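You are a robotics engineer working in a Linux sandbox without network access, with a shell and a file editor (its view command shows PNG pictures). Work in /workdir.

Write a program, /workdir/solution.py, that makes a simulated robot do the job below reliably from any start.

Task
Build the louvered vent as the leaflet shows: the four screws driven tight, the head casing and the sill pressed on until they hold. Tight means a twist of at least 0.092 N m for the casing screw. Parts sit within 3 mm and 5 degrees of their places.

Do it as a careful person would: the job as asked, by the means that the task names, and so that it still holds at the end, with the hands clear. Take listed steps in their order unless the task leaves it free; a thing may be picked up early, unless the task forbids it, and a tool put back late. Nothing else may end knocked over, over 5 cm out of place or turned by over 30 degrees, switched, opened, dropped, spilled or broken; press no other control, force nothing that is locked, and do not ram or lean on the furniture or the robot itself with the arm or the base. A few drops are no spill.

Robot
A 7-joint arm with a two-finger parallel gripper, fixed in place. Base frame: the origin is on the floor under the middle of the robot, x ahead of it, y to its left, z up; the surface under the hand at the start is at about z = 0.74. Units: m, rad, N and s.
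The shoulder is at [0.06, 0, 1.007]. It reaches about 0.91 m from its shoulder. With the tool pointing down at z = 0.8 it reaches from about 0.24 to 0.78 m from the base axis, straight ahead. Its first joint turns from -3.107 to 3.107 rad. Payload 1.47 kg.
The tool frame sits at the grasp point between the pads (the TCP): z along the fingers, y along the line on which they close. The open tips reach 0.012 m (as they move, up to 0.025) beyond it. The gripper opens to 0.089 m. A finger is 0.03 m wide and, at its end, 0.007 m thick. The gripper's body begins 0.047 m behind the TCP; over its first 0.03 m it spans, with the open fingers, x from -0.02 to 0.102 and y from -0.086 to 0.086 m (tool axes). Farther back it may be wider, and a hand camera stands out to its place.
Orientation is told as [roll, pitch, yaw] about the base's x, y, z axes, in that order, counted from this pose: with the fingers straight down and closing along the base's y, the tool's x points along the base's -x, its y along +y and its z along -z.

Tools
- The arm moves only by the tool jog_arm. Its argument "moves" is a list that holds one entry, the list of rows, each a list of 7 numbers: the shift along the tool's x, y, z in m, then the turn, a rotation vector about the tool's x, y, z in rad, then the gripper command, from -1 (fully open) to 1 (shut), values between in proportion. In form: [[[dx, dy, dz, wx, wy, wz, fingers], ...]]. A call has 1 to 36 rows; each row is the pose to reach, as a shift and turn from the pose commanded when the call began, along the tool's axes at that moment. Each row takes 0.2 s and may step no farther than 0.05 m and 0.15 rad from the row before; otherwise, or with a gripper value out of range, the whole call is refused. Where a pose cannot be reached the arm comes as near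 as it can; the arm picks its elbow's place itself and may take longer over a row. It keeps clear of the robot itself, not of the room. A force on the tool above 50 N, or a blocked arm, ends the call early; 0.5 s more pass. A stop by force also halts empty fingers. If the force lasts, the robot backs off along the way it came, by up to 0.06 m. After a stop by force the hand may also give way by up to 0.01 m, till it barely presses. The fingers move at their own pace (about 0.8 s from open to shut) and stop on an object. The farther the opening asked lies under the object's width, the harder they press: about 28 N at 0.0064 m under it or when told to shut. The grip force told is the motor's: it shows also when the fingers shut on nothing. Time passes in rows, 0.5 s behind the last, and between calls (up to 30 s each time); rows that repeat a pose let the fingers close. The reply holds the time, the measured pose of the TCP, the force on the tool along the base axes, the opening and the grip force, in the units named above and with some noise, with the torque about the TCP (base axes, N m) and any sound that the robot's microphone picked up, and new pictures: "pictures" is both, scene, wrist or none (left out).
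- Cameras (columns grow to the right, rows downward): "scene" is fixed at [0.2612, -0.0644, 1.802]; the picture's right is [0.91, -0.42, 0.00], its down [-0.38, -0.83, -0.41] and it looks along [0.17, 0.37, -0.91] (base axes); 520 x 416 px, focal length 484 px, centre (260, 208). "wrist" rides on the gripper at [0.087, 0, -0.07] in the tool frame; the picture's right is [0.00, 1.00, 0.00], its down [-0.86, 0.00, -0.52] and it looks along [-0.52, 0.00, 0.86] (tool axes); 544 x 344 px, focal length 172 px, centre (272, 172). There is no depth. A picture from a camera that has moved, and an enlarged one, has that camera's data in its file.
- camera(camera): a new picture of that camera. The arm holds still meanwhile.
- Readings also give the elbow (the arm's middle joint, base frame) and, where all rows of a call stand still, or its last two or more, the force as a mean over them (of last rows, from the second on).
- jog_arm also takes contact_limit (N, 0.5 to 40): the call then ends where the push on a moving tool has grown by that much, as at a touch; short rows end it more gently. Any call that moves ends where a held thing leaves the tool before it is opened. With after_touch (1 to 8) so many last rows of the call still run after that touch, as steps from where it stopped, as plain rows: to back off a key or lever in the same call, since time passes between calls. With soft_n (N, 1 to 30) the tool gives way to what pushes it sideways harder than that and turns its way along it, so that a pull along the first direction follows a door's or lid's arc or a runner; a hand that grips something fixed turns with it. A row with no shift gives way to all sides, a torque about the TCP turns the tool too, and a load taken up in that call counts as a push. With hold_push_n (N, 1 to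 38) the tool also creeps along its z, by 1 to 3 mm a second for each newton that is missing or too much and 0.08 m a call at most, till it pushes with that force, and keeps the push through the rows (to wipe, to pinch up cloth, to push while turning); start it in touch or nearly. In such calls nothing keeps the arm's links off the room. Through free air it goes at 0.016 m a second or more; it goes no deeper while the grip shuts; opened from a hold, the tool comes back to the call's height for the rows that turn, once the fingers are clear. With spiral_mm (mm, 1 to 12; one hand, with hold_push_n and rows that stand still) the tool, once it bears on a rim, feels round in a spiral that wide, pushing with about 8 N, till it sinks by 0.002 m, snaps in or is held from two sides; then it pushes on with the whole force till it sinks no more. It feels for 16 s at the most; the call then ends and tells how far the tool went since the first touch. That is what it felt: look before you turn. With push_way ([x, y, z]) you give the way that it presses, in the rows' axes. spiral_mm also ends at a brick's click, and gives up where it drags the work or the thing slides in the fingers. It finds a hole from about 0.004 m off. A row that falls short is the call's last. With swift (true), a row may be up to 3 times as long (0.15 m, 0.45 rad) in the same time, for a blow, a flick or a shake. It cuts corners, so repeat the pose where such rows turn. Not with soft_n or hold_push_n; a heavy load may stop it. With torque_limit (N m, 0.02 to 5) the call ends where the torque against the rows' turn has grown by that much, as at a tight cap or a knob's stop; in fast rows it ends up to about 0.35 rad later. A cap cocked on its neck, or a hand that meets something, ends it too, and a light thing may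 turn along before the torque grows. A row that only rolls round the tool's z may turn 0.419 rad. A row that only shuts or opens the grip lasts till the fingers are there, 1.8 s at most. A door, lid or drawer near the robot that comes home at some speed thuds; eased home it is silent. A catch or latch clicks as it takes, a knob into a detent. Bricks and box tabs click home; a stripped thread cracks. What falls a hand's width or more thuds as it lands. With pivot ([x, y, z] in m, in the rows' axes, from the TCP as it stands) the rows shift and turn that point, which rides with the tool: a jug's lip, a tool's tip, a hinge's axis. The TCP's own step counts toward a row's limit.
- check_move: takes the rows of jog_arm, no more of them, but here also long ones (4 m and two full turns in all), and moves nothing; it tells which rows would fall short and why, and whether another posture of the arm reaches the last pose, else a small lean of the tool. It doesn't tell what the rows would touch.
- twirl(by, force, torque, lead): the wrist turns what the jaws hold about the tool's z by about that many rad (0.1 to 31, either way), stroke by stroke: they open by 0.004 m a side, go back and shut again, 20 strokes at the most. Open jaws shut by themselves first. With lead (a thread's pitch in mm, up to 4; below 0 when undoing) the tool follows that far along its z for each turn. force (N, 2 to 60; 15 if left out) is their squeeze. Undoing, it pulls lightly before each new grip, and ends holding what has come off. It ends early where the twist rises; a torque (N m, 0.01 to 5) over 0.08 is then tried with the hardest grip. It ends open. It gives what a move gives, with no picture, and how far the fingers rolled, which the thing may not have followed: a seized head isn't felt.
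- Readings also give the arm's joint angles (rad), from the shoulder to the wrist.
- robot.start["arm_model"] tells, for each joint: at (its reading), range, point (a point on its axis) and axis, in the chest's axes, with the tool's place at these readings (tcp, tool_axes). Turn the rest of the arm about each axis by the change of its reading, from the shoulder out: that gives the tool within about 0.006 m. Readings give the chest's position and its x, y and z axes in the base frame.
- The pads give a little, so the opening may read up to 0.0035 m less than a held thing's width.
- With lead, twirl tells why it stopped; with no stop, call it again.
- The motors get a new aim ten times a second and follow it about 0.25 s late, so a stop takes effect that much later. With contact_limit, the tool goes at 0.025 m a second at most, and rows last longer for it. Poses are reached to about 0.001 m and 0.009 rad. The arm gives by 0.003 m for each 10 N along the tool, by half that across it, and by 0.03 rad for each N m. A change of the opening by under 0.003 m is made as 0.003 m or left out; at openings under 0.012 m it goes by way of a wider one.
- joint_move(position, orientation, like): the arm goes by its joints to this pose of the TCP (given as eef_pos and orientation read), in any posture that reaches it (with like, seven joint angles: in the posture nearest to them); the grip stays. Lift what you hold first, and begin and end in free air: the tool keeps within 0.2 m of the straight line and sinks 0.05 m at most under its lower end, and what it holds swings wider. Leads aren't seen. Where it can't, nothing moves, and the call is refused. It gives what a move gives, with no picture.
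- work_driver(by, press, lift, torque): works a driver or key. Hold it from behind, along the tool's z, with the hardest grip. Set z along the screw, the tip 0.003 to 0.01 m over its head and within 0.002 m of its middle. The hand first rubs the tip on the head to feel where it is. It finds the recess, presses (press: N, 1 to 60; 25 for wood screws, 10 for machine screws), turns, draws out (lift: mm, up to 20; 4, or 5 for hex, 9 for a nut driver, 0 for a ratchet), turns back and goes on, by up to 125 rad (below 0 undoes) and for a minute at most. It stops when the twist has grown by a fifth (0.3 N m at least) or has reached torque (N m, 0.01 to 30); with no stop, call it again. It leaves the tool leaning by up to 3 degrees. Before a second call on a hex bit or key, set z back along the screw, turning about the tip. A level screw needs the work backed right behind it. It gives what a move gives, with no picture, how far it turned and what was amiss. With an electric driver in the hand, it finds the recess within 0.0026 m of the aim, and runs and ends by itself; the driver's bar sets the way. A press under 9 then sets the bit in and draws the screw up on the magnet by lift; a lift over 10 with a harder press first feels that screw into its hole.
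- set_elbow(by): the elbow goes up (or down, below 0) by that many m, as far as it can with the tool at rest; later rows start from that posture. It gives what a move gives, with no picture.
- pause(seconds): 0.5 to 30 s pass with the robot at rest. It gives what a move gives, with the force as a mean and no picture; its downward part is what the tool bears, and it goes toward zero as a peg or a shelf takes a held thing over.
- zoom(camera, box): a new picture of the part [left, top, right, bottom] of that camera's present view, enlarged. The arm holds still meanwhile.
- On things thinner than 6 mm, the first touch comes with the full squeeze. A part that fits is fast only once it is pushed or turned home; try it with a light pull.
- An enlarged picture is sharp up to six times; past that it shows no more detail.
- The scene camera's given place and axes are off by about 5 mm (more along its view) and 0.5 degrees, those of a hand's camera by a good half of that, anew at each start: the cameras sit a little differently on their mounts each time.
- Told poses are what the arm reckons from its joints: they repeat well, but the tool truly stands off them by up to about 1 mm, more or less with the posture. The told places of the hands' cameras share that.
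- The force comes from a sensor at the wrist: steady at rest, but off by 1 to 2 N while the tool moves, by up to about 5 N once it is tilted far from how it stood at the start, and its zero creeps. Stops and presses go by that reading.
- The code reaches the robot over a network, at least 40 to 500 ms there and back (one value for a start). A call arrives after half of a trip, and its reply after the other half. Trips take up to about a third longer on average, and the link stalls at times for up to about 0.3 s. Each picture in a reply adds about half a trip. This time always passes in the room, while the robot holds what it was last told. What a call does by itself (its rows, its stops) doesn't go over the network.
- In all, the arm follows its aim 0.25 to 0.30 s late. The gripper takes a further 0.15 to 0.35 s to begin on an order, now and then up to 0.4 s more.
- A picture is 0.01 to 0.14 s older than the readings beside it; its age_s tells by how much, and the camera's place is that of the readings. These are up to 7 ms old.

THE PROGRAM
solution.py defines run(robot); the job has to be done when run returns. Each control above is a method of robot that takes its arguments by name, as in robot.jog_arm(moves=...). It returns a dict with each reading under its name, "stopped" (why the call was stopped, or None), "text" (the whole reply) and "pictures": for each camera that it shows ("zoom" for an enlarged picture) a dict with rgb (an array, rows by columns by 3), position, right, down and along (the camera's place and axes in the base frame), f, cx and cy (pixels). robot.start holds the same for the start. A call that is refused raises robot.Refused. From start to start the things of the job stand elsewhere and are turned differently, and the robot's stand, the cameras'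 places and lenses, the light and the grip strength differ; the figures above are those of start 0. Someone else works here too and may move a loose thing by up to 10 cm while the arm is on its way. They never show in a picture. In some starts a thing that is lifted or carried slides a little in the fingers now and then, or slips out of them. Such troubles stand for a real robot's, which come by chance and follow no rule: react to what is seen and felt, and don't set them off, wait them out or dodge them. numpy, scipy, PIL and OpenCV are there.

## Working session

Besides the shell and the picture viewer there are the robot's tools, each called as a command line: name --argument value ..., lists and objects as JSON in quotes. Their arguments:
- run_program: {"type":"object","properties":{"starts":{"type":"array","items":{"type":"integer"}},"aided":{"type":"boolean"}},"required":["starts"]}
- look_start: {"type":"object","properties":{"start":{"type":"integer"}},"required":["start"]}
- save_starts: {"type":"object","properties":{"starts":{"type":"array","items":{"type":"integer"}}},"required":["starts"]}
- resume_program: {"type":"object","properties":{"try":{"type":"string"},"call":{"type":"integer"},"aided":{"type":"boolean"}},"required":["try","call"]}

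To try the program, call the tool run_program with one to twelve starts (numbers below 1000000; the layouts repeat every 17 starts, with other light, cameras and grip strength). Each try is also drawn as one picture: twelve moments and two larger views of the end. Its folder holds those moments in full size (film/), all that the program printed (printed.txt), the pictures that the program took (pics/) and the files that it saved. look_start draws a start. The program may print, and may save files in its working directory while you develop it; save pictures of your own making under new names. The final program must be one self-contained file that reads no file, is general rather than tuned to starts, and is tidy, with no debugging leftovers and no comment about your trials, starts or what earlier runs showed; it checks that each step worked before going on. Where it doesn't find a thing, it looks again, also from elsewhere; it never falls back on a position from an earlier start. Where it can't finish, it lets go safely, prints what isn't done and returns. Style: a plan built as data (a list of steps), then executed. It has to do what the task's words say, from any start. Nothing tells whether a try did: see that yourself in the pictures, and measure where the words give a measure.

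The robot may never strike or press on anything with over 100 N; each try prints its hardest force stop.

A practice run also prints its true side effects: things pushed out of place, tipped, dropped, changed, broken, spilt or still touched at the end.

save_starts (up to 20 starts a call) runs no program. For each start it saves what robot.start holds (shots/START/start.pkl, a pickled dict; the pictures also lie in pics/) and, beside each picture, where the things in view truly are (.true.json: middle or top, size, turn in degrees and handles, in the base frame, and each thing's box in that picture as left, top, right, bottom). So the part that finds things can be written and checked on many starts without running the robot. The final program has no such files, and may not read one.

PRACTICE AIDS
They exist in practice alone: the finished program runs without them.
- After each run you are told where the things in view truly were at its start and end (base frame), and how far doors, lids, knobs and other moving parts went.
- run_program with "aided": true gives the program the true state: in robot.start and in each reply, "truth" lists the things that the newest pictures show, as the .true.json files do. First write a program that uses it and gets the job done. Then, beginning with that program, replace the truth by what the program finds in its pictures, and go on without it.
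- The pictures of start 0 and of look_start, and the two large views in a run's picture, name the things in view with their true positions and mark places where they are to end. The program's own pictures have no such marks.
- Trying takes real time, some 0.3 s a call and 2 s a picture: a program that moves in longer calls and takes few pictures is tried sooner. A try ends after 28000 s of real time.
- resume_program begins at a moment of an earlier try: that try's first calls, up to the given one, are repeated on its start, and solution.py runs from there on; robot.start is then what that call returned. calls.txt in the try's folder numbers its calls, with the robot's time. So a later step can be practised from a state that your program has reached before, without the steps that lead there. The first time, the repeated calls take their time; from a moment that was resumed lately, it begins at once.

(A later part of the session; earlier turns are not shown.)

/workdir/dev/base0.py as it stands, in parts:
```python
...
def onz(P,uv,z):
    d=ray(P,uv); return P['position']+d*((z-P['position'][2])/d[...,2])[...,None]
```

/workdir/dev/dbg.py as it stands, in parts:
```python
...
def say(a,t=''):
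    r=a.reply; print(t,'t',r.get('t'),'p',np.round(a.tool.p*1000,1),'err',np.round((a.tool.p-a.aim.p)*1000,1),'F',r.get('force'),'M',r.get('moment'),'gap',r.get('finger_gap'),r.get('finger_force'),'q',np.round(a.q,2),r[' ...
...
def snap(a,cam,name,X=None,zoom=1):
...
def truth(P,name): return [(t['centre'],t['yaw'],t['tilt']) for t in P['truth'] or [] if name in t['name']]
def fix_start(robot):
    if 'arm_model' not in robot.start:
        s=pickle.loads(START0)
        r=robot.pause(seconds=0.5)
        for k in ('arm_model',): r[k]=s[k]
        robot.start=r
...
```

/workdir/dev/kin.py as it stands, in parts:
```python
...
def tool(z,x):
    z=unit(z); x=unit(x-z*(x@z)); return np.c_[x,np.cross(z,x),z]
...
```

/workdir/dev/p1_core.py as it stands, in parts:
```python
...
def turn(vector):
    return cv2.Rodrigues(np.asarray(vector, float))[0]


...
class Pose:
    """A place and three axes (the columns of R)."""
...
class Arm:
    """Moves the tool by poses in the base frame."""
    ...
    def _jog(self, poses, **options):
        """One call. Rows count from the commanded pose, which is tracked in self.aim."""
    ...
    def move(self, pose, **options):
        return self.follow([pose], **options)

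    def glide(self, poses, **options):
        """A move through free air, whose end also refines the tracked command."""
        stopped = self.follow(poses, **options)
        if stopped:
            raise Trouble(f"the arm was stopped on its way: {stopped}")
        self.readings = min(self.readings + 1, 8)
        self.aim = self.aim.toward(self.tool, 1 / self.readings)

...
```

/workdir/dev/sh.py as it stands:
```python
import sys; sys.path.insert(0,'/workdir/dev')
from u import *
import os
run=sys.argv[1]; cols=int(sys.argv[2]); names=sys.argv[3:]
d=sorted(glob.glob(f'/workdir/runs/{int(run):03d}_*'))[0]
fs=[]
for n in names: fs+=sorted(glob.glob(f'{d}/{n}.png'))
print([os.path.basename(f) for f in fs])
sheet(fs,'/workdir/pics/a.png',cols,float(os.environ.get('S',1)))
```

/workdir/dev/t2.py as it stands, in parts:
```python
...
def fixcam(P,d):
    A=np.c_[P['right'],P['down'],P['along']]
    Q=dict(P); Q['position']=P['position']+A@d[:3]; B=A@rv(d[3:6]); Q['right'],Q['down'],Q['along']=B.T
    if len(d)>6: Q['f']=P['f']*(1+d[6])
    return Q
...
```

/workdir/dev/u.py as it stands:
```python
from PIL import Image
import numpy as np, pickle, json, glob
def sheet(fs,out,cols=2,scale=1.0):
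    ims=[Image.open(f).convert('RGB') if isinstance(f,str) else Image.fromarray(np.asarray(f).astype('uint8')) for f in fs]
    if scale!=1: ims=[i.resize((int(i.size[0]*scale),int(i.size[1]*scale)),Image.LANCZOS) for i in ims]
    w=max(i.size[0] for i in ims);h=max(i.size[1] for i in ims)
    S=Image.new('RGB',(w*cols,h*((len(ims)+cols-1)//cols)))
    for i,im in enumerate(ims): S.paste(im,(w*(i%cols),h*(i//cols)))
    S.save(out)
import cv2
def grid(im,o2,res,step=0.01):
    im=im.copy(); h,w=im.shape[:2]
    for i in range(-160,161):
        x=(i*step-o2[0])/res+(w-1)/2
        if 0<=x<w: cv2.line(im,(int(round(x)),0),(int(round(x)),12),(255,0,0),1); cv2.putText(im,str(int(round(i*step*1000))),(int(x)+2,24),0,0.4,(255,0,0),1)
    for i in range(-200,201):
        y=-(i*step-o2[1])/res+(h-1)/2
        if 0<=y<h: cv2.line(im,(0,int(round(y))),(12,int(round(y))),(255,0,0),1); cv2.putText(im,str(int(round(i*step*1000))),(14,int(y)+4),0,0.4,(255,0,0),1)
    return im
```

resume_program --try "runs/013_start0" --call 28 --aided true

```text
start 0: the program ran to its end; ended at 100 s after 36 calls; force stops 0; side effects: vent drivers power is still touched; picture: runs/015_start0/film.png
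truly, at the start (base frame, m): louver slat middle [0.126, 0.55, 0.774], turned 45.0 degrees; louver slat middle [0.146, 0.57, 0.774], turned 45.0 degrees; louver slat middle [0.166, 0.59, 0.774], turned 45.0 degrees; louver slat middle [0.185, 0.609, 0.774], turned 45.0 degrees; louver slat middle [0.205, 0.629, 0.774], turned 45.0 degrees; louver slat middle [0.225, 0.649, 0.774], turned 45.0 degrees; louver slat middle [0.245, 0.669, 0.774], turned 45.0 degrees; louver slat middle [0.265, 0.689, 0.774], turned 45.0 degrees; louver slat middle [0.284, 0.708, 0.774], turned 45.0 degrees; side casing middle [0.297, 0.303, 0.746], turned -45.0 degrees; side casing middle [0.331, 0.399, 0.746], turned 135.0 degrees; head casing middle [0.563, 0.205, 0.755], turned -46.0 degrees; dark sill middle [0.608, 0.11, 0.753], turned 138.0 degrees; casing screw middle [0.435, 0.152, 0.743], turned -135.0 degrees; casing screw middle [0.523, 0.233, 0.743], turned 155.0 degrees; casing screw middle [0.654, -0.005, 0.743], turned -93.0 degrees
truly, at the end (base frame, m): louver slat middle [0.126, 0.55, 0.774], turned 45.0 degrees; louver slat middle [0.146, 0.57, 0.774], turned 45.0 degrees; louver slat middle [0.166, 0.59, 0.774], turned 45.0 degrees; louver slat middle [0.185, 0.609, 0.774], turned 45.0 degrees; louver slat middle [0.205, 0.629, 0.774], turned 45.0 degrees; louver slat middle [0.225, 0.649, 0.774], turned 45.0 degrees; louver slat middle [0.245, 0.669, 0.774], turned 45.0 degrees; louver slat middle [0.265, 0.689, 0.774], turned 45.0 degrees; louver slat middle [0.284, 0.708, 0.774], turned 45.0 degrees; side casing middle [0.297, 0.303, 0.746], turned -45.0 degrees; side casing middle [0.411, 0.411, 0.796], turned 135.0 degrees; head casing middle [0.563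, 0.205, 0.755], turned -46.0 degrees; dark sill middle [0.608, 0.11, 0.753], turned 138.0 degrees; casing screw middle [0.523, 0.233, 0.743], turned 155.0 degrees; casing screw middle [0.654, -0.005, 0.743], turned -93.0 degrees; electric cross screwdriver middle [0.467, 0.355, 0.986], turned -20.0 degrees
truly, parts that move: way bar (green end pushed in: it drives in; red: o slides from -5 (shut) to 5 (open) mm: 5 at the start, 5 to 5 on the way, 5 at the end
[-2.3 -0.1 -7.4] [0.9 0.5 0.1]
 t 52.2 p [499.7 321.8 833.4] err [-0.8  0.6 -0.3] F [0.9, 0.5, 0.1] M [-0.06, 0.11, 0.07] gap 0.02 0.0 q [ 1.01  0.65 -0.7   1.7   0.91  1.32  0.73]  
[([0.485, 0.337, 0.803], -26.0, 0), ([0.523, 0.233, 0.743], 155.0, 84), ([0.654, -0.005, 0.743], -93.0, 84)]
ease 0.5843500735058141
 t 80.9 p [749.9 336.9 940. ] err [ 0.3 -0.5  0. ] F [1.5, 0.4, -1.8] M [0.14, 0.08, 0.06] gap 0.0696 0.0 q [ 0.75  0.88 -0.69  1.18  1.27  0.99  1.78]  
shut t 83.1 p [749.5 337.3 939.6] err [-0.1 -0.1 -0.4] F [1.6, 0.3, -1.7] M [0.14, 0.1, 0.09] gap 0.042 27.7 q [ 0.75  0.88 -0.69  1.19  1.27  0.99  1.78]  
lifted t 86.9 p [ 749.9  337.3 1029.1] err [ 0.3 -0.1 -0.9] F [1.5, 0.3, -5.5] M [0.19, 0.06, 0.08] gap 0.042 27.5 q [ 0.71  0.82 -0.72  1.04  1.16  1.12  1.94]  
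[([0.75, 0.338, 0.989], -26.0, 0)]
ease 0.4229343432390984
 t 92.7 p [ 467.7  353.8 1036.3] err [ 0.5 -0.2 -0.2] F [1.6, 0.3, -4.8] M [0.13, 0.11, 0.09] gap 0.042 28.2 q [ 1.43 -0.21 -0.76  2.25  0.5   0.49  2.19]  
[([0.468, 0.355, 0.995], -21.0, 1)]
touch t 97.0 p [467.5 354.8 996.8] err [0.3 0.8 0. ] F [1.2, -0.2, -4.1] M [0.14, 0.1, 0.08] gap 0.042 28.1 q [ 1.48 -0.14 -0.81  2.3   0.68  0.42  2.02] stopped in row 12: the force on the tool changed by as much as was asked; the commanded pose now lies on the row's line, as far along as the tool got 
top above casing [-0.01723287  0.01837874  0.22030038] [-0.01650035  0.00016564 -0.01931091] [[-0.76483604  0.00306756 -0.64421769]
 [ 0.00143384  0.99999429  0.00305936]
 [ 0.64422339  0.00141621 -0.76483607]]
```

```bash
cd /workdir; python3 dev/sh.py 15 3 's?' 'd?'; tail -3 runs/015_start0/calls.txt
```

```text
['s7.png', 's8.png', 'd0.png', 'd1.png', 'd2.png', 'd3.png', 'd4.png', 'd5.png', 'd6.png', 'd7.png']
62 98.3 s camera
63 98.8 s zoom
64 100.2 s jog_arm
```

View /workdir/pics/a.png

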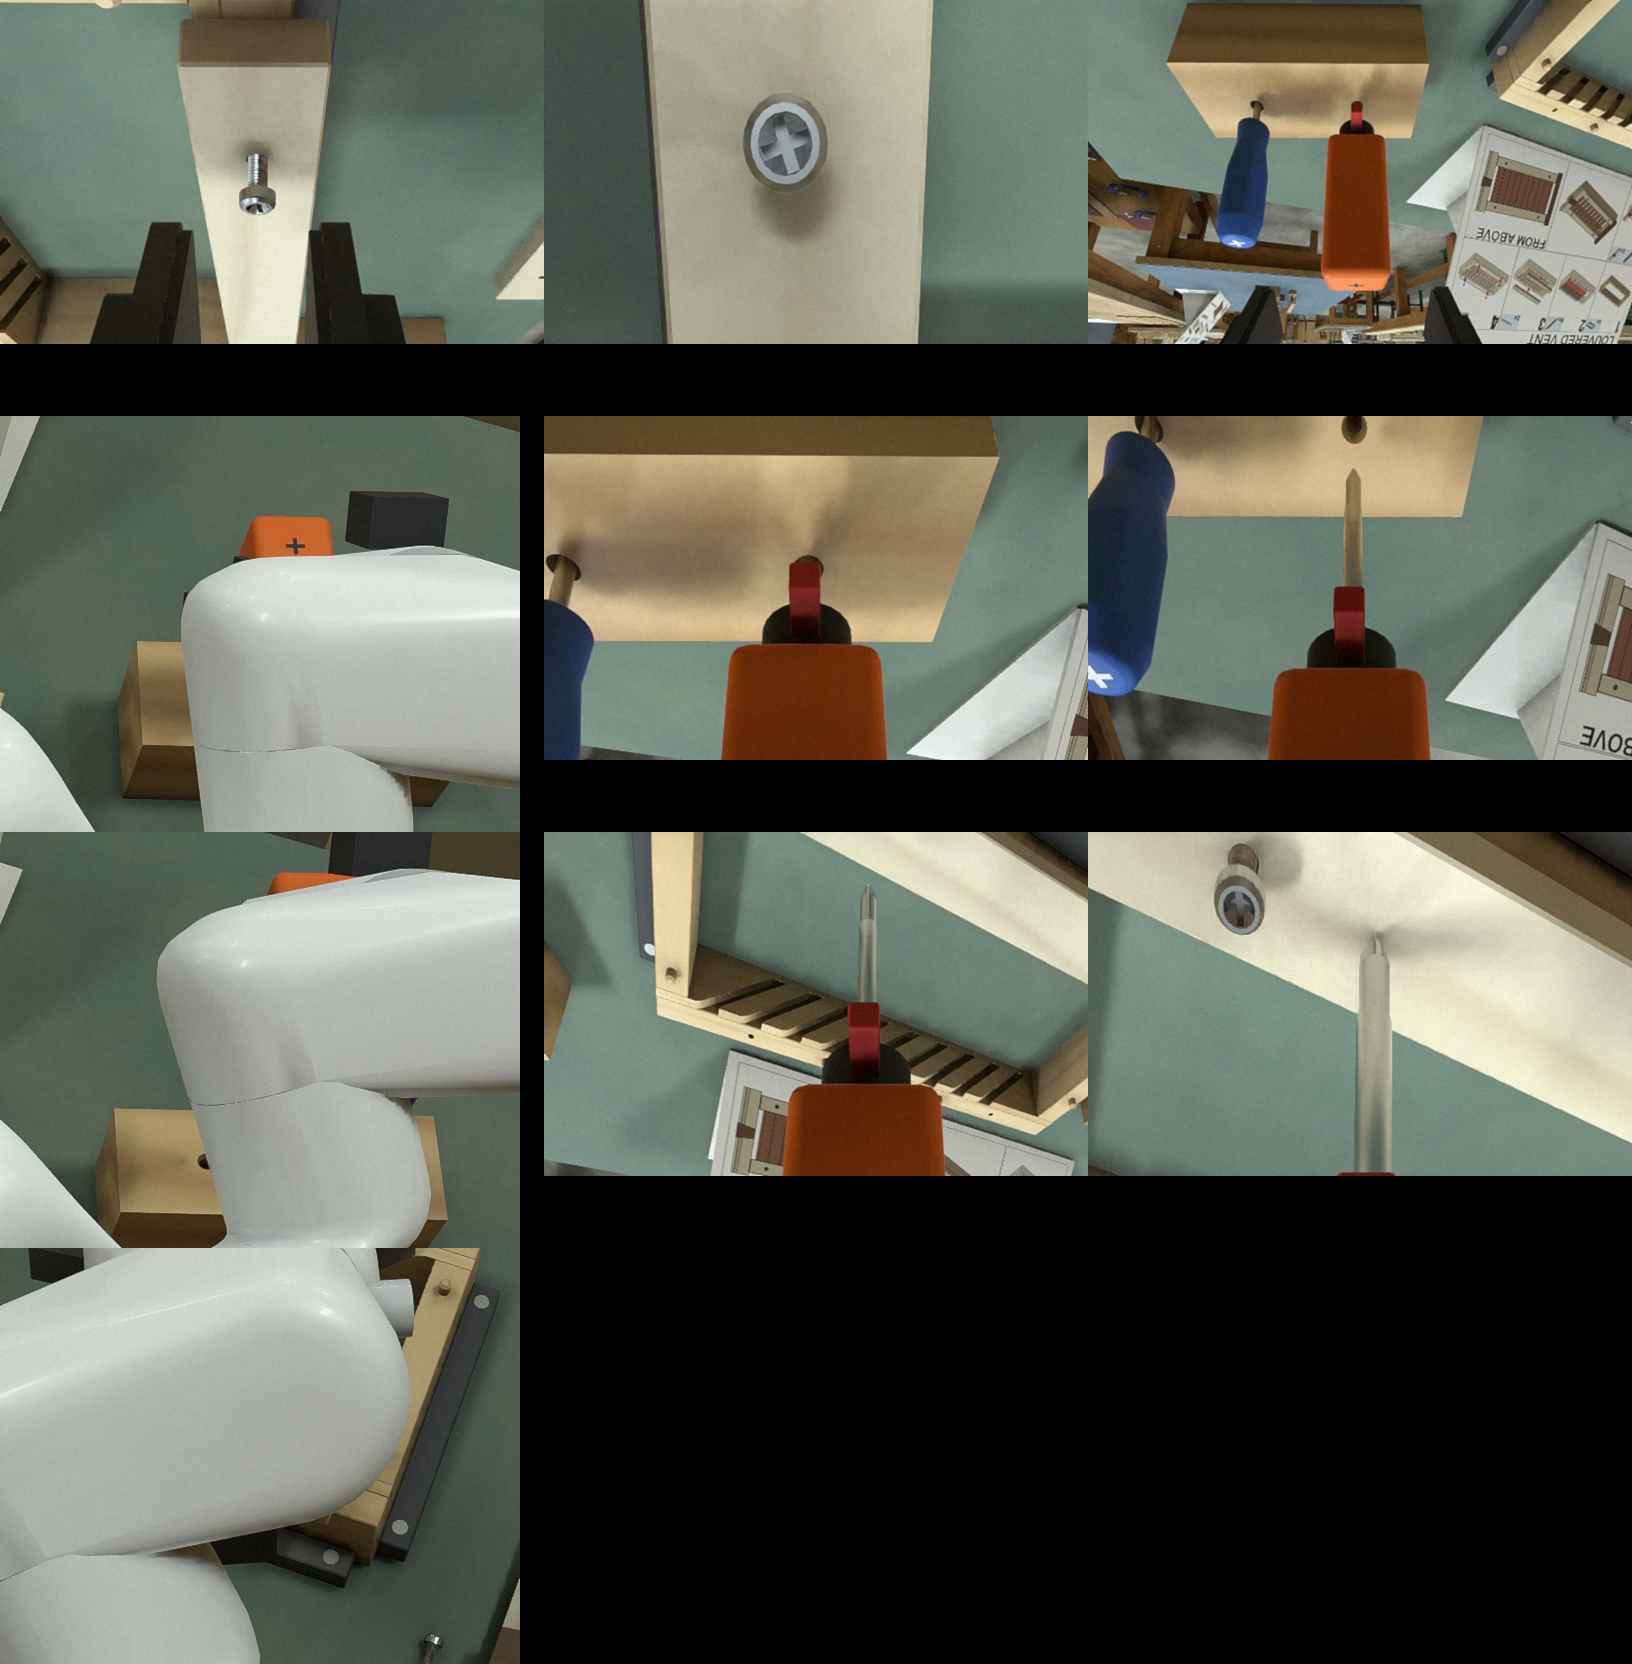

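```bash
cd /workdir; cat > dev/t9.py <<'E'
import sys; sys.path.insert(0,'/workdir/dev')
from t2 import *
d=np.load('dev/cal0.npy')[:6]
P=fixcam(pickle.load(open('runs/015_start0/d6.pkl','rb')),d)
tip=onz(P,[289,102],0.8019); head=onz(P,[151,77],0.8169)
print(tip,head,P['R'].T@(tip-P['p']), C+0.105*U-0.074*V+U*(-0.00012)+V*(-0.0007))
E
python3 dev/t9.py; cat > dev/e10.py <<'E'
U=np.array([1,-1,0])/2**.5; V=np.array([1,1,0])/2**.5
F=Pose(np.array([0.4635,0.4635,0.7889])+U*(-0.00012)+V*(-0.0007),np.c_[U,V,Z]); ZT=0.7388
def run(robot):
    fix_start(robot); a=Arm(robot); a.fingers=1.0
    H=F@np.array([0.105,-0.074,0.013])
    tip=TIP
    g=a.tool+(H+0.020*Z-a.tool@tip)
    a.glide([g+0.005*Z]); a.glide([g],step=0.002); say(a); snap(a,'wrist','d0',H+0.015*Z,6)
    h=lambda: np.round(F.R.T@(a.tool@tip-H)*1000,1)
    a.move(g-0.012*Z,step=0.002,contact_limit=3); say(a,h()); snap(a,'wrist','d1',H+0.015*Z,6)
    way=[float(v) for v in a.aim.R.T@-Z]
    for i,f in enumerate((5,8,10,10,10,10,12,12)):
        a._jog([a.aim]*10,hold_push_n=f,push_way=way); say(a,f'{f} {h()}'); print(a.reply['text'].split('chest axes')[1][50:])
        if i in (1,3,7): P=snap(a,'wrist',f'd{i+2}',H+0.015*Z,6); print(truth(P,'screw'))
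    a.move(a.aim+0.03*Z,step=0.005); say(a); P=snap(a,'wrist','e',H+0.015*Z,6); print(truth(P,'screw'))
E

```

```text
[0.46587068 0.35612838 0.8019    ] [0.48424686 0.33582757 0.8169    ] [0.1253522  0.00020501 0.14925553] [0.48484048 0.33651776 0.        ]
```

```bash
cd /workdir; sed -i 's/tip=TIP/tip=np.array([0.1253522,0.00020501,0.14925553]); H=H-np.array([0.0004,0.0004,0])/' dev/e10.py; cat dev/p1_core.py dev/dbg.py dev/e10.py > solution.py
```

```text
(no output)
```

resume_program --try "runs/015_start0" --call 64 --aided true

```text
start 0: the program ran to its end; ended at 136 s after 24 calls; force stops 0; side effects: vent drivers power is still touched; picture: runs/016_start0/film.png
truly, at the start (base frame, m): louver slat middle [0.126, 0.55, 0.774], turned 45.0 degrees; louver slat middle [0.146, 0.57, 0.774], turned 45.0 degrees; louver slat middle [0.166, 0.59, 0.774], turned 45.0 degrees; louver slat middle [0.185, 0.609, 0.774], turned 45.0 degrees; louver slat middle [0.205, 0.629, 0.774], turned 45.0 degrees; louver slat middle [0.225, 0.649, 0.774], turned 45.0 degrees; louver slat middle [0.245, 0.669, 0.774], turned 45.0 degrees; louver slat middle [0.265, 0.689, 0.774], turned 45.0 degrees; louver slat middle [0.284, 0.708, 0.774], turned 45.0 degrees; side casing middle [0.297, 0.303, 0.746], turned -45.0 degrees; side casing middle [0.331, 0.399, 0.746], turned 135.0 degrees; head casing middle [0.563, 0.205, 0.755], turned -46.0 degrees; dark sill middle [0.608, 0.11, 0.753], turned 138.0 degrees; casing screw middle [0.435, 0.152, 0.743], turned -135.0 degrees; casing screw middle [0.523, 0.233, 0.743], turned 155.0 degrees; casing screw middle [0.654, -0.005, 0.743], turned -93.0 degrees
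truly, at the end (base frame, m): louver slat middle [0.126, 0.55, 0.774], turned 45.0 degrees; louver slat middle [0.146, 0.57, 0.774], turned 45.0 degrees; louver slat middle [0.166, 0.59, 0.774], turned 45.0 degrees; louver slat middle [0.185, 0.609, 0.774], turned 45.0 degrees; louver slat middle [0.205, 0.629, 0.774], turned 45.0 degrees; louver slat middle [0.225, 0.649, 0.774], turned 45.0 degrees; louver slat middle [0.245, 0.669, 0.774], turned 45.0 degrees; louver slat middle [0.265, 0.689, 0.774], turned 45.0 degrees; louver slat middle [0.284, 0.708, 0.774], turned 45.0 degrees; side casing middle [0.297, 0.303, 0.746], turned -45.0 degrees; side casing middle [0.411, 0.413, 0.811], turned 135.0 degrees; head casing middle [0.563, 0.205, 0.755], turned -46.0 degrees; dark sill middle [0.608, 0.11, 0.753], turned 138.0 degrees; casing screw middle [0.485, 0.338, 0.813], turned -63.0 degrees; casing screw middle [0.523, 0.233, 0.743], turned 155.0 degrees; casing screw middle [0.654, -0.005, 0.743], turned -93.0 degrees
.07] gap 0.042 27.3 q [ 1.42 -0.16 -0.81  2.24  0.62  0.51  2.04]  
[ 0.1 -0.8 11.8] t 106.0 p [ 485.5  336.  1008.6] err [-0.2 -0.2 -0. ] F [1.1, 0.0, -4.1] M [0.0, 0.07, 0.04] gap 0.042 28.4 q [ 1.42 -0.14 -0.82  2.25  0.65  0.5   2.  ] stopped in row 6: the force on the tool changed by as much as was asked; the commanded pose now lies on the row's line, as far along as the tool got 
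5 [ 0.1 -0.3 10.5] t 109.9 p [ 485.9  335.8 1007.3] err [0. 0. 0.] F [0.1, -1.3, 2.2] M [-0.12, 0.29, 0.08] gap 0.042 28.0 q [ 1.42 -0.13 -0.82  2.25  0.66  0.5   1.99]  
1, -0.0001, 1.0]]
8 [ 0.1 -0.3  7.8] t 112.7 p [ 486.2  335.6 1004.6] err [0. 0. 0.] F [0.3, -1.4, 3.3] M [-0.08, 0.33, 0.1] gap 0.042 28.0 q [ 1.42 -0.13 -0.82  2.25  0.68  0.5   1.98]  
1, -0.0001, 1.0]]
[([0.485, 0.337, 0.799], -92.0, 0), ([0.654, -0.005, 0.743], -93.0, 84), ([0.486, 0.336, 0.963], -20.0, 0)]
10 [-0.4  0.7  2. ] t 116.6 p [486.3 336.  998.8] err [0. 0. 0.] F [0.5, -1.0, 3.5] M [-0.01, 0.35, 0.12] gap 0.042 28.1 q [ 1.43 -0.12 -0.83  2.26  0.72  0.49  1.94]  
1, -0.0001, 1.0]]
10 [-0.4  1.4  0.9] t 119.5 p [486.8 336.5 997.7] err [0. 0. 0.] F [-0.5, -0.6, 7.2] M [-0.05, 0.35, 0.49] gap 0.042 27.8 q [ 1.44 -0.11 -0.84  2.25  0.74  0.5   1.91]  ['heard: click']
2, -0.0001, 1.0]]
heard: click
[([0.485, 0.337, 0.793], -62.0, 0), ([0.654, -0.005, 0.743], -93.0, 84), ([0.487, 0.337, 0.957], -20.0, 1)]
10 [-0.6  1.8  0.8] t 123.4 p [486.4 336.3 997.6] err [0. 0. 0.] F [0.4, -0.6, 7.1] M [0.02, 0.34, 0.47] gap 0.042 27.8 q [ 1.44 -0.11 -0.83  2.26  0.74  0.49  1.92]  
2, -0.0001, 1.0]]
10 [-0.7  1.7  0.8] t 126.2 p [486.3 336.3 997.6] err [0. 0. 0.] F [0.3, -0.6, 7.1] M [0.01, 0.31, 0.45] gap 0.042 27.4 q [ 1.44 -0.11 -0.83  2.26  0.74  0.49  1.92]  
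2, -0.0001, 1.0]]
12 [-0.6  1.9  0.8] t 129.1 p [486.6 336.5 997.6] err [0. 0. 0.] F [-0.1, -0.6, 9.2] M [-0.07, 0.4, 0.43] gap 0.042 27.9 q [ 1.44 -0.11 -0.83  2.25  0.74  0.5   1.91]  
2, -0.0001, 1.0]]
12 [-0.7  2.1  0.8] t 132.0 p [486.5 336.4 997.6] err [0. 0. 0.] F [0.1, -0.4, 8.7] M [-0.01, 0.36, 0.35] gap 0.042 27.5 q [ 1.44 -0.11 -0.83  2.26  0.74  0.49  1.92]  
2, -0.0001, 1.0]]
[([0.485, 0.337, 0.793], -63.0, 0), ([0.654, -0.005, 0.743], -93.0, 84), ([0.487, 0.337, 0.957], -20.0, 0)]
 t 135.1 p [ 485.2  336.4 1018.4] err [0. 0. 0.] F [0.9, 0.1, -8.5] M [0.22, 0.22, 0.25] gap 0.042 27.7 q [ 1.39 -0.15 -0.79  2.24  0.63  0.52  2.02]  
[([0.485, 0.338, 0.813], -63.0, 4), ([0.654, -0.005, 0.743], -93.0, 84), ([0.486, 0.338, 0.977], -20.0, 1)]
```

```bash
cd /workdir; cut -c1-60 runs/016_start0/calls.txt | tail -24 | tr '\n' ';'; cat > dev/e11.py <<'E'
U=np.array([1,-1,0])/2**.5; V=np.array([1,1,0])/2**.5
F=Pose(np.array([0.4635,0.4635,0.7889])+U*(-0.00012)+V*(-0.0007),np.c_[U,V,Z]); ZT=0.7388
def run(robot):
    fix_start(robot); a=Arm(robot); a.fingers=1.0
    H=F@np.array([0.105,-0.074,0.013])
    tip=np.array([0.1253522,0.00020501,0.14925553]); H=H-np.array([0.0004,0.0004,0])
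    h=lambda: np.round(F.R.T@(a.tool@tip-H)*1000,1)
    s=lambda t:print(t,h(),a.force,a.reply['moment'],a.reply['stopped'],'click' in a.reply['text'])
    s('start')
    for i in range(3):
        a.move(a.aim+0.001*Z); s('up')
    for i in range(8):
        a.move(Pose(a.aim.p,turn(Z*0.015)@a.aim.R)); s('back')
    for i in range(6):
        a.move(a.aim+0.002*Z); s('up')
    P=snap(a,'wrist','e',H+0.005*Z,6); print(truth(P,'screw'))
E
cat dev/p1_core.py dev/dbg.py dev/e11.py > solution.py
```

```text
65 101.4 s jog_arm;66 102.8 s jog_arm;67 103.1 s camera;68 103.6 s zoom;69 106.0 s jog_arm;70 106.3 s camera;71 106.8 s zoom;72 109.9 s jog_arm;73 112.7 s jog_arm;74 113.0 s camera;75 113.5 s zoom;76 116.6 s jog_arm;77 119.5 s jog_arm;78 119.8 s camera;79 120.3 s zoom;80 123.4 s jog_arm;81 126.2 s jog_arm;82 129.1 s jog_arm;83 132.0 s jog_arm;84 132.3 s camera;85 132.7 s zoom;86 135.1 s jog_arm;87 135.4 s camera;88 135.8 s zoom;
```

resume_program --try "runs/016_start0" --call 77 --aided true

```text
start 0: the program ran to its end; ended at 139 s after 19 calls; force stops 0; side effects: vent drivers power is still touched; picture: runs/017_start0/film.png
truly, at the start (base frame, m): louver slat middle [0.126, 0.55, 0.774], turned 45.0 degrees; louver slat middle [0.146, 0.57, 0.774], turned 45.0 degrees; louver slat middle [0.166, 0.59, 0.774], turned 45.0 degrees; louver slat middle [0.185, 0.609, 0.774], turned 45.0 degrees; louver slat middle [0.205, 0.629, 0.774], turned 45.0 degrees; louver slat middle [0.225, 0.649, 0.774], turned 45.0 degrees; louver slat middle [0.245, 0.669, 0.774], turned 45.0 degrees; louver slat middle [0.265, 0.689, 0.774], turned 45.0 degrees; louver slat middle [0.284, 0.708, 0.774], turned 45.0 degrees; side casing middle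 [0.297, 0.303, 0.746], turned -45.0 degrees; side casing middle [0.331, 0.399, 0.746], turned 135.0 degrees; head casing middle [0.563, 0.205, 0.755], turned -46.0 degrees; dark sill middle [0.608, 0.11, 0.753], turned 138.0 degrees; casing screw middle [0.435, 0.152, 0.743], turned -135.0 degrees; casing screw middle [0.523, 0.233, 0.743], turned 155.0 degrees; casing screw middle [0.654, -0.005, 0.743], turned -93.0 degrees
truly, at the end (base frame, m): louver slat middle [0.126, 0.55, 0.774], turned 45.0 degrees; louver slat middle [0.146, 0.57, 0.774], turned 45.0 degrees; louver slat middle [0.166, 0.59, 0.774], turned 45.0 degrees; louver slat middle [0.185, 0.609, 0.774], turned 45.0 degrees; louver slat middle [0.205, 0.629, 0.774], turned 45.0 degrees; louver slat middle [0.225, 0.649, 0.774], turned 45.0 degrees; louver slat middle [0.245, 0.669, 0.774], turned 45.0 degrees; louver slat middle [0.265, 0.689, 0.774], turned 45.0 degrees; louver slat middle [0.284, 0.708, 0.774], turned 45.0 degrees; side casing middle [0.297, 0.303, 0.746], turned -45.0 degrees; side casing middle [0.411, 0.411, 0.796], turned 135.0 degrees; head casing middle [0.563, 0.205, 0.755], turned -46.0 degrees; dark sill middle [0.608, 0.11, 0.753], turned 138.0 degrees; casing screw middle [0.485, 0.337, 0.793], turned -62.0 degrees; casing screw middle [0.523, 0.233, 0.743], turned 155.0 degrees; casing screw middle [0.654, -0.005, 0.743], turned -93.0 degrees
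start [-0.5  1.5  0.8] [-0.5 -0.6  7.2] [-0.05, 0.35, 0.49] None True
up [-0.7  1.6  0.8] [ 0.4 -0.2  5. ] [0.05, 0.25, 0.47] None False
up [-0.6  1.5  0.8] [ 0.2 -0.4  3.7] [0.05, 0.22, 0.45] None False
up [-0.8  1.7  0.7] [1.  0.5 1.7] [0.19, 0.15, 0.43] None False
back [-0.8  1.4  0.7] [ 0.7 -0.1  2.2] [0.08, 0.28, 0.22] None False
back [-0.7  1.7  0.7] [0.2 0.4 2.1] [0.3, 0.25, 0.07] None False
back [-0.3  1.5  1. ] [ 0.6 -0.4  2.3] [0.09, 0.35, 0.11] None False
back [-0.5  1.8  0.8] [0.7 0.5 2.7] [0.1, 0.3, 0.07] None False
back [-0.6  1.7  0.6] [ 0.  -0.1  3.1] [0.03, 0.28, 0.05] None False
back [-0.7  1.5  0.6] [1.2 0.5 2.4] [0.13, 0.12, 0.06] None False
back [-0.7  1.6  0.6] [ 0.6 -0.5  3. ] [-0.05, 0.35, 0.07] None False
back [-0.6  1.7  0.6] [1.1 1.  1.4] [0.28, 0.16, 0.09] None False
up [-0.7  1.8  0.7] [ 2.3  2.  -0.2] [0.28, 0.03, 0.09] None False
up [-0.6  1.1  0.7] [ 1.7  1.1 -3.2] [0.23, 0.04, 0.08] None False
up [-0.7  0.9  2.9] [ 1.3  0.6 -4.9] [0.11, 0.09, 0.07] None False
up [-1.   1.   5.2] [ 1.3  0.4 -4.9] [0.15, 0.09, 0.07] None False
up [-1.4  1.3  6.6] [ 1.4  0.6 -4.9] [0.12, 0.11, 0.09] None False
up [-0.4  1.9  8.6] [ 1.3  0.2 -4.8] [0.15, 0.1, 0.07] None False
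[([0.485, 0.337, 0.793], -62.0, 0), ([0.523, 0.233, 0.743], 155.0, 84), ([0.654, -0.005, 0.743], -93.0, 84)]
```

```bash
cd /workdir; ls; ls dev; ls runs; cat dev/p1_core.py
```

```text
dev
pics
runs
shots
solution.py
start0
base0.py
cal0.npy
dbg.py
e1.py
e10.py
e11.py
e2.py
e3.py
e4.py
e5.py
e6.py
e7.py
e8.py
e9.py
kin.py
p1_core.py
sh.py
t1.py
t2.py
t3.py
t4.py
t5.py
t6.py
t7.py
t8.py
t9.py
u.py
002_start1
003_start0
004_start0
005_start0
006_start0
007_start0
008_start0
009_start0
010_start0
011_start0
012_start0
013_start0
014_start0
015_start0
016_start0
017_start0
import cv2
import numpy as np
from scipy import ndimage
from scipy.optimize import least_squares
from scipy.spatial.transform import Rotation

X, Y, Z = np.eye(3)
MM = 0.001
DEG = np.pi / 180
TOOL_DOWN = np.diag([-1.0, 1.0, -1.0])


class Trouble(Exception):
    """A step could not be done."""


# ---------------------------------------------------------------- geometry

def unit(v):
    v = np.asarray(v, float)
    return v / np.linalg.norm(v)


def turn(vector):
    return cv2.Rodrigues(np.asarray(vector, float))[0]


def turn_of(R):
    return Rotation.from_matrix(R).as_rotvec()


def heading(yaw):
    return np.array([np.cos(yaw), np.sin(yaw), 0.0])


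def axes_from(z, x):
    """Axes whose z is given and whose x lies as near to x as it can."""
    z = unit(z)
    x = unit(x - z * (x @ z))
    return np.column_stack([x, np.cross(z, x), z])


class Pose:
    """A place and three axes (the columns of R)."""

    def __init__(self, p=(0, 0, 0), R=np.eye(3)):
        self.p, self.R = np.array(p, float), np.array(R, float)

    @staticmethod
    def flat(x, y, z, yaw):
        return Pose((x, y, z), turn(Z * yaw))

    def __matmul__(self, other):
        if isinstance(other, Pose):
            return Pose(self.p + self.R @ other.p, self.R @ other.R)
        return self.p + np.asarray(other, float) @ self.R.T

    def __add__(self, shift):
        return Pose(self.p + shift, self.R)

    def __sub__(self, shift):
        return Pose(self.p - shift, self.R)

    def inv(self):
        return Pose(-self.R.T @ self.p, self.R.T)

    def local(self, points):
        return (np.asarray(points, float) - self.p) @ self.R

    def toward(self, other, share):
        spin = turn_of(self.R.T @ other.R)
        return Pose(self.p + share * (other.p - self.p), self.R @ turn(share * spin))

    def gap_to(self, other):
        """The distance and the angle between two poses."""
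        return np.linalg.norm(other.p - self.p), np.linalg.norm(turn_of(self.R.T @ other.R))

    x = property(lambda self: self.R[:, 0])
    y = property(lambda self: self.R[:, 1])
    z = property(lambda self: self.R[:, 2])
    yaw = property(lambda self: np.arctan2(self.R[1, 0], self.R[0, 0]))


# ---------------------------------------------------------------- the arm

class Kinematics:
    """The arm's joints, as robot.start tells them."""

    def __init__(self, start):
        model = start["arm_model"]
        chest = Pose(start["chest position"], np.array(start["chest axes"]).T)
        self.at = np.array(model["at"])
        self.low, self.high = np.array(model["range"]).T
        self.points = chest @ np.array(model["point"])
        self.axes = np.array([chest.R @ unit(a) for a in model["axis"]])
        tool_axes = Rotation.from_matrix(np.array(model["tool_axes"]).T).as_matrix()
        self.tool = chest @ Pose(model["tcp"], tool_axes)
        self.shoulder = self.points[1]

    def forward(self, q):
        """The tool's pose, and a point and the axis of each joint."""
        R, t = np.eye(3), np.zeros(3)
        points, axes = np.empty((7, 3)), np.empty((7, 3))
        for i in range(7):
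            points[i], axes[i] = R @ self.points[i] + t, R @ self.axes[i]
            step = turn(self.axes[i] * (q[i] - self.at[i]))
            t = t + R @ (self.points[i] - step @ self.points[i])
            R = R @ step
        return Pose(t, R) @ self.tool, points, axes

    def solve(self, pose, q, rounds=40):
        """Joint angles near q for a pose, the elbow up; None if there are none."""
        q = np.array(q, float)
        free = [0, 1, 3, 4, 5, 6]
        q[2] = 0.0
        for _ in range(rounds):
            tool, points, axes = self.forward(q)
            miss = np.r_[pose.p - tool.p, 0.3 * cv2.Rodrigues(pose.R @ tool.R.T)[0].ravel()]
            if np.linalg.norm(miss) < 1e-4:
                q[6] = (q[6] + np.pi) % (2 * np.pi) - np.pi
                return q
            J = np.r_[np.cross(axes, tool.p - points).T, 0.3 * axes.T][:, free]
            step = np.linalg.solve(J.T @ J + 2e-5 * np.eye(6), J.T @ miss)
            q[free] += step * min(1.0, 0.5 / np.abs(step).max())
            q[3] = max(q[3], 0.42)
        return None

    def posture(self, pose):
        """The joint angles of the arm's usual posture at a pose, or None."""
        out = pose.p - 0.25 * pose.z - self.shoulder
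        if np.linalg.norm(out) > 0.73:
            return None
        q = np.array([np.arctan2(out[1], out[0]), 0.5, 0.0, 1.5, 0.0, 1.1, 0.0])
        tool = self.forward(q)[0]
        q[6] = np.arctan2(pose.x @ tool.y, pose.x @ tool.x)
        return self.solve(pose, q)

    def ease(self, pose):
        """How far a pose is from the arm's limits, in rad; below 0 it is out of reach."""
        q = self.posture(pose)
        if q is None:
            return -1.0
        return min((q - self.low).min(), (self.high - q).min(), q[3] - 0.55, 2.75 - q[3],
                   q[5] - 0.15, 1.9 - abs(q[4]))


class Arm:
    """Moves the tool by poses in the base frame."""

    OPEN = 0.089

    def __init__(self, robot):
        self.robot = robot
        self.model = Kinematics(robot.start)
        self.fingers = -1.0
        self._read(robot.start)
        self.aim, self.readings = self.tool, 1

    def _read(self, reply):
        self.reply = reply
        R = Rotation.from_euler("xyz", reply["orientation"]).as_matrix() @ TOOL_DOWN
        self.tool = Pose(reply["eef_pos"], R)
        self.q = np.array(reply["joint angles"])
        self.force = np.array(reply["force"])
        self.gap = reply["finger_gap"]

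    def _jog(self, poses, **options):
        """One call. Rows count from the commanded pose, which is tracked in self.aim."""
        rows = []
        for pose in poses:
            step = self.aim.inv() @ pose
            rows.append([*map(float, step.p), *map(float, turn_of(step.R)), self.fingers])
        before = self.aim
        self._read(self.robot.jog_arm(moves=[rows], **options))
        distance, angle = self.tool.gap_to(poses[-1])
        yielding = "hold_push_n" in options or "soft_n" in options
        if self.reply["stopped"] and not yielding and "contact_limit" in options:
            way = poses[-1].p - before.p
            share = (self.tool.p - before.p) @ way / max(way @ way, 1e-12)
            self.aim = before.toward(poses[-1], np.clip(share, 0, 1))
            self.readings = min(self.readings, 4)
        elif self.reply["stopped"] or yielding or distance > 0.008 or angle > 0.06:
            self.aim, self.readings = self.tool, 1
        else:
            self.aim = poses[-1]
        return self.reply["stopped"]

    def follow(self, poses, step=0.045, spin=0.14, hold=0, **options):
        """Go through the poses on straight lines. Tells why the arm was stopped, or None."""
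        rows, last = [], self.aim
        for pose in poses:
            distance, angle = last.gap_to(pose)
            count = max(1, int(np.ceil(max(distance / step, angle / spin) - 1e-6)))
            rows += [last.toward(pose, (k + 1) / count) for k in range(count)]
            last = pose
        rows += [last] * hold
        while rows:
            count, spun = 1, 0.0
            while count < min(36, len(rows)) and spun < 2.5:
                spun += rows[count - 1].gap_to(rows[count])[1]
                count += 1
            stopped = self._jog(rows[:count], **options)
            if stopped or self.aim.gap_to(rows[count - 1])[0] > 1e-4:
                return stopped or "fell short"
            rows = rows[count:]
        return None

    def move(self, pose, **options):
        return self.follow([pose], **options)

    def glide(self, poses, **options):
        """A move through free air, whose end also refines the tracked command."""
        stopped = self.follow(poses, **options)
        if stopped:
            raise Trouble(f"the arm was stopped on its way: {stopped}")
        self.readings = min(self.readings + 1, 8)
        self.aim = self.aim.toward(self.tool, 1 / self.readings)

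    def set_gap(self, gap):
        self.fingers = float(np.clip(1 - 2 * gap / self.OPEN, -1, 1))
        self._jog([self.aim])
        return self.gap

    def rest(self, seconds=0.5):
        self._read(self.robot.pause(seconds=seconds))
        return self.force

    def route(self, goal, height):
        """Poses up to a height, round the shoulder and down to the goal, the wrist within its range."""
        start, hub = self.aim, self.model.shoulder
        q0, q1 = self.q.copy(), self.model.posture(goal)
        if q1 is None:
            raise Trouble("a pose is out of reach")
        count = max(2, int(np.abs(q1 - q0).max() / 0.1), int(start.gap_to(goal)[0] / 0.04))
        a, b = start.p - hub, goal.p - hub
        angles = np.arctan2(a[1], a[0]), np.arctan2(b[1], b[0])
        radii = np.hypot(*a[:2]), np.hypot(*b[:2])
        heights = max(height, start.p[2]), max(height, goal.p[2])
        first = self.model.forward(q0)[0].R.T @ start.R
        poses = []
        for share in np.linspace(0, 1, count + 1):
            mix = np.array([1 - share, share])
            R = self.model.forward(q0 + share * (q1 - q0))[0].R @ turn((1 - share) * turn_of(first))
            p = hub + (mix @ radii) * heading(mix @ angles)
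            poses.append(Pose((p[0], p[1], mix @ heights), R))
        return poses + [goal]
```

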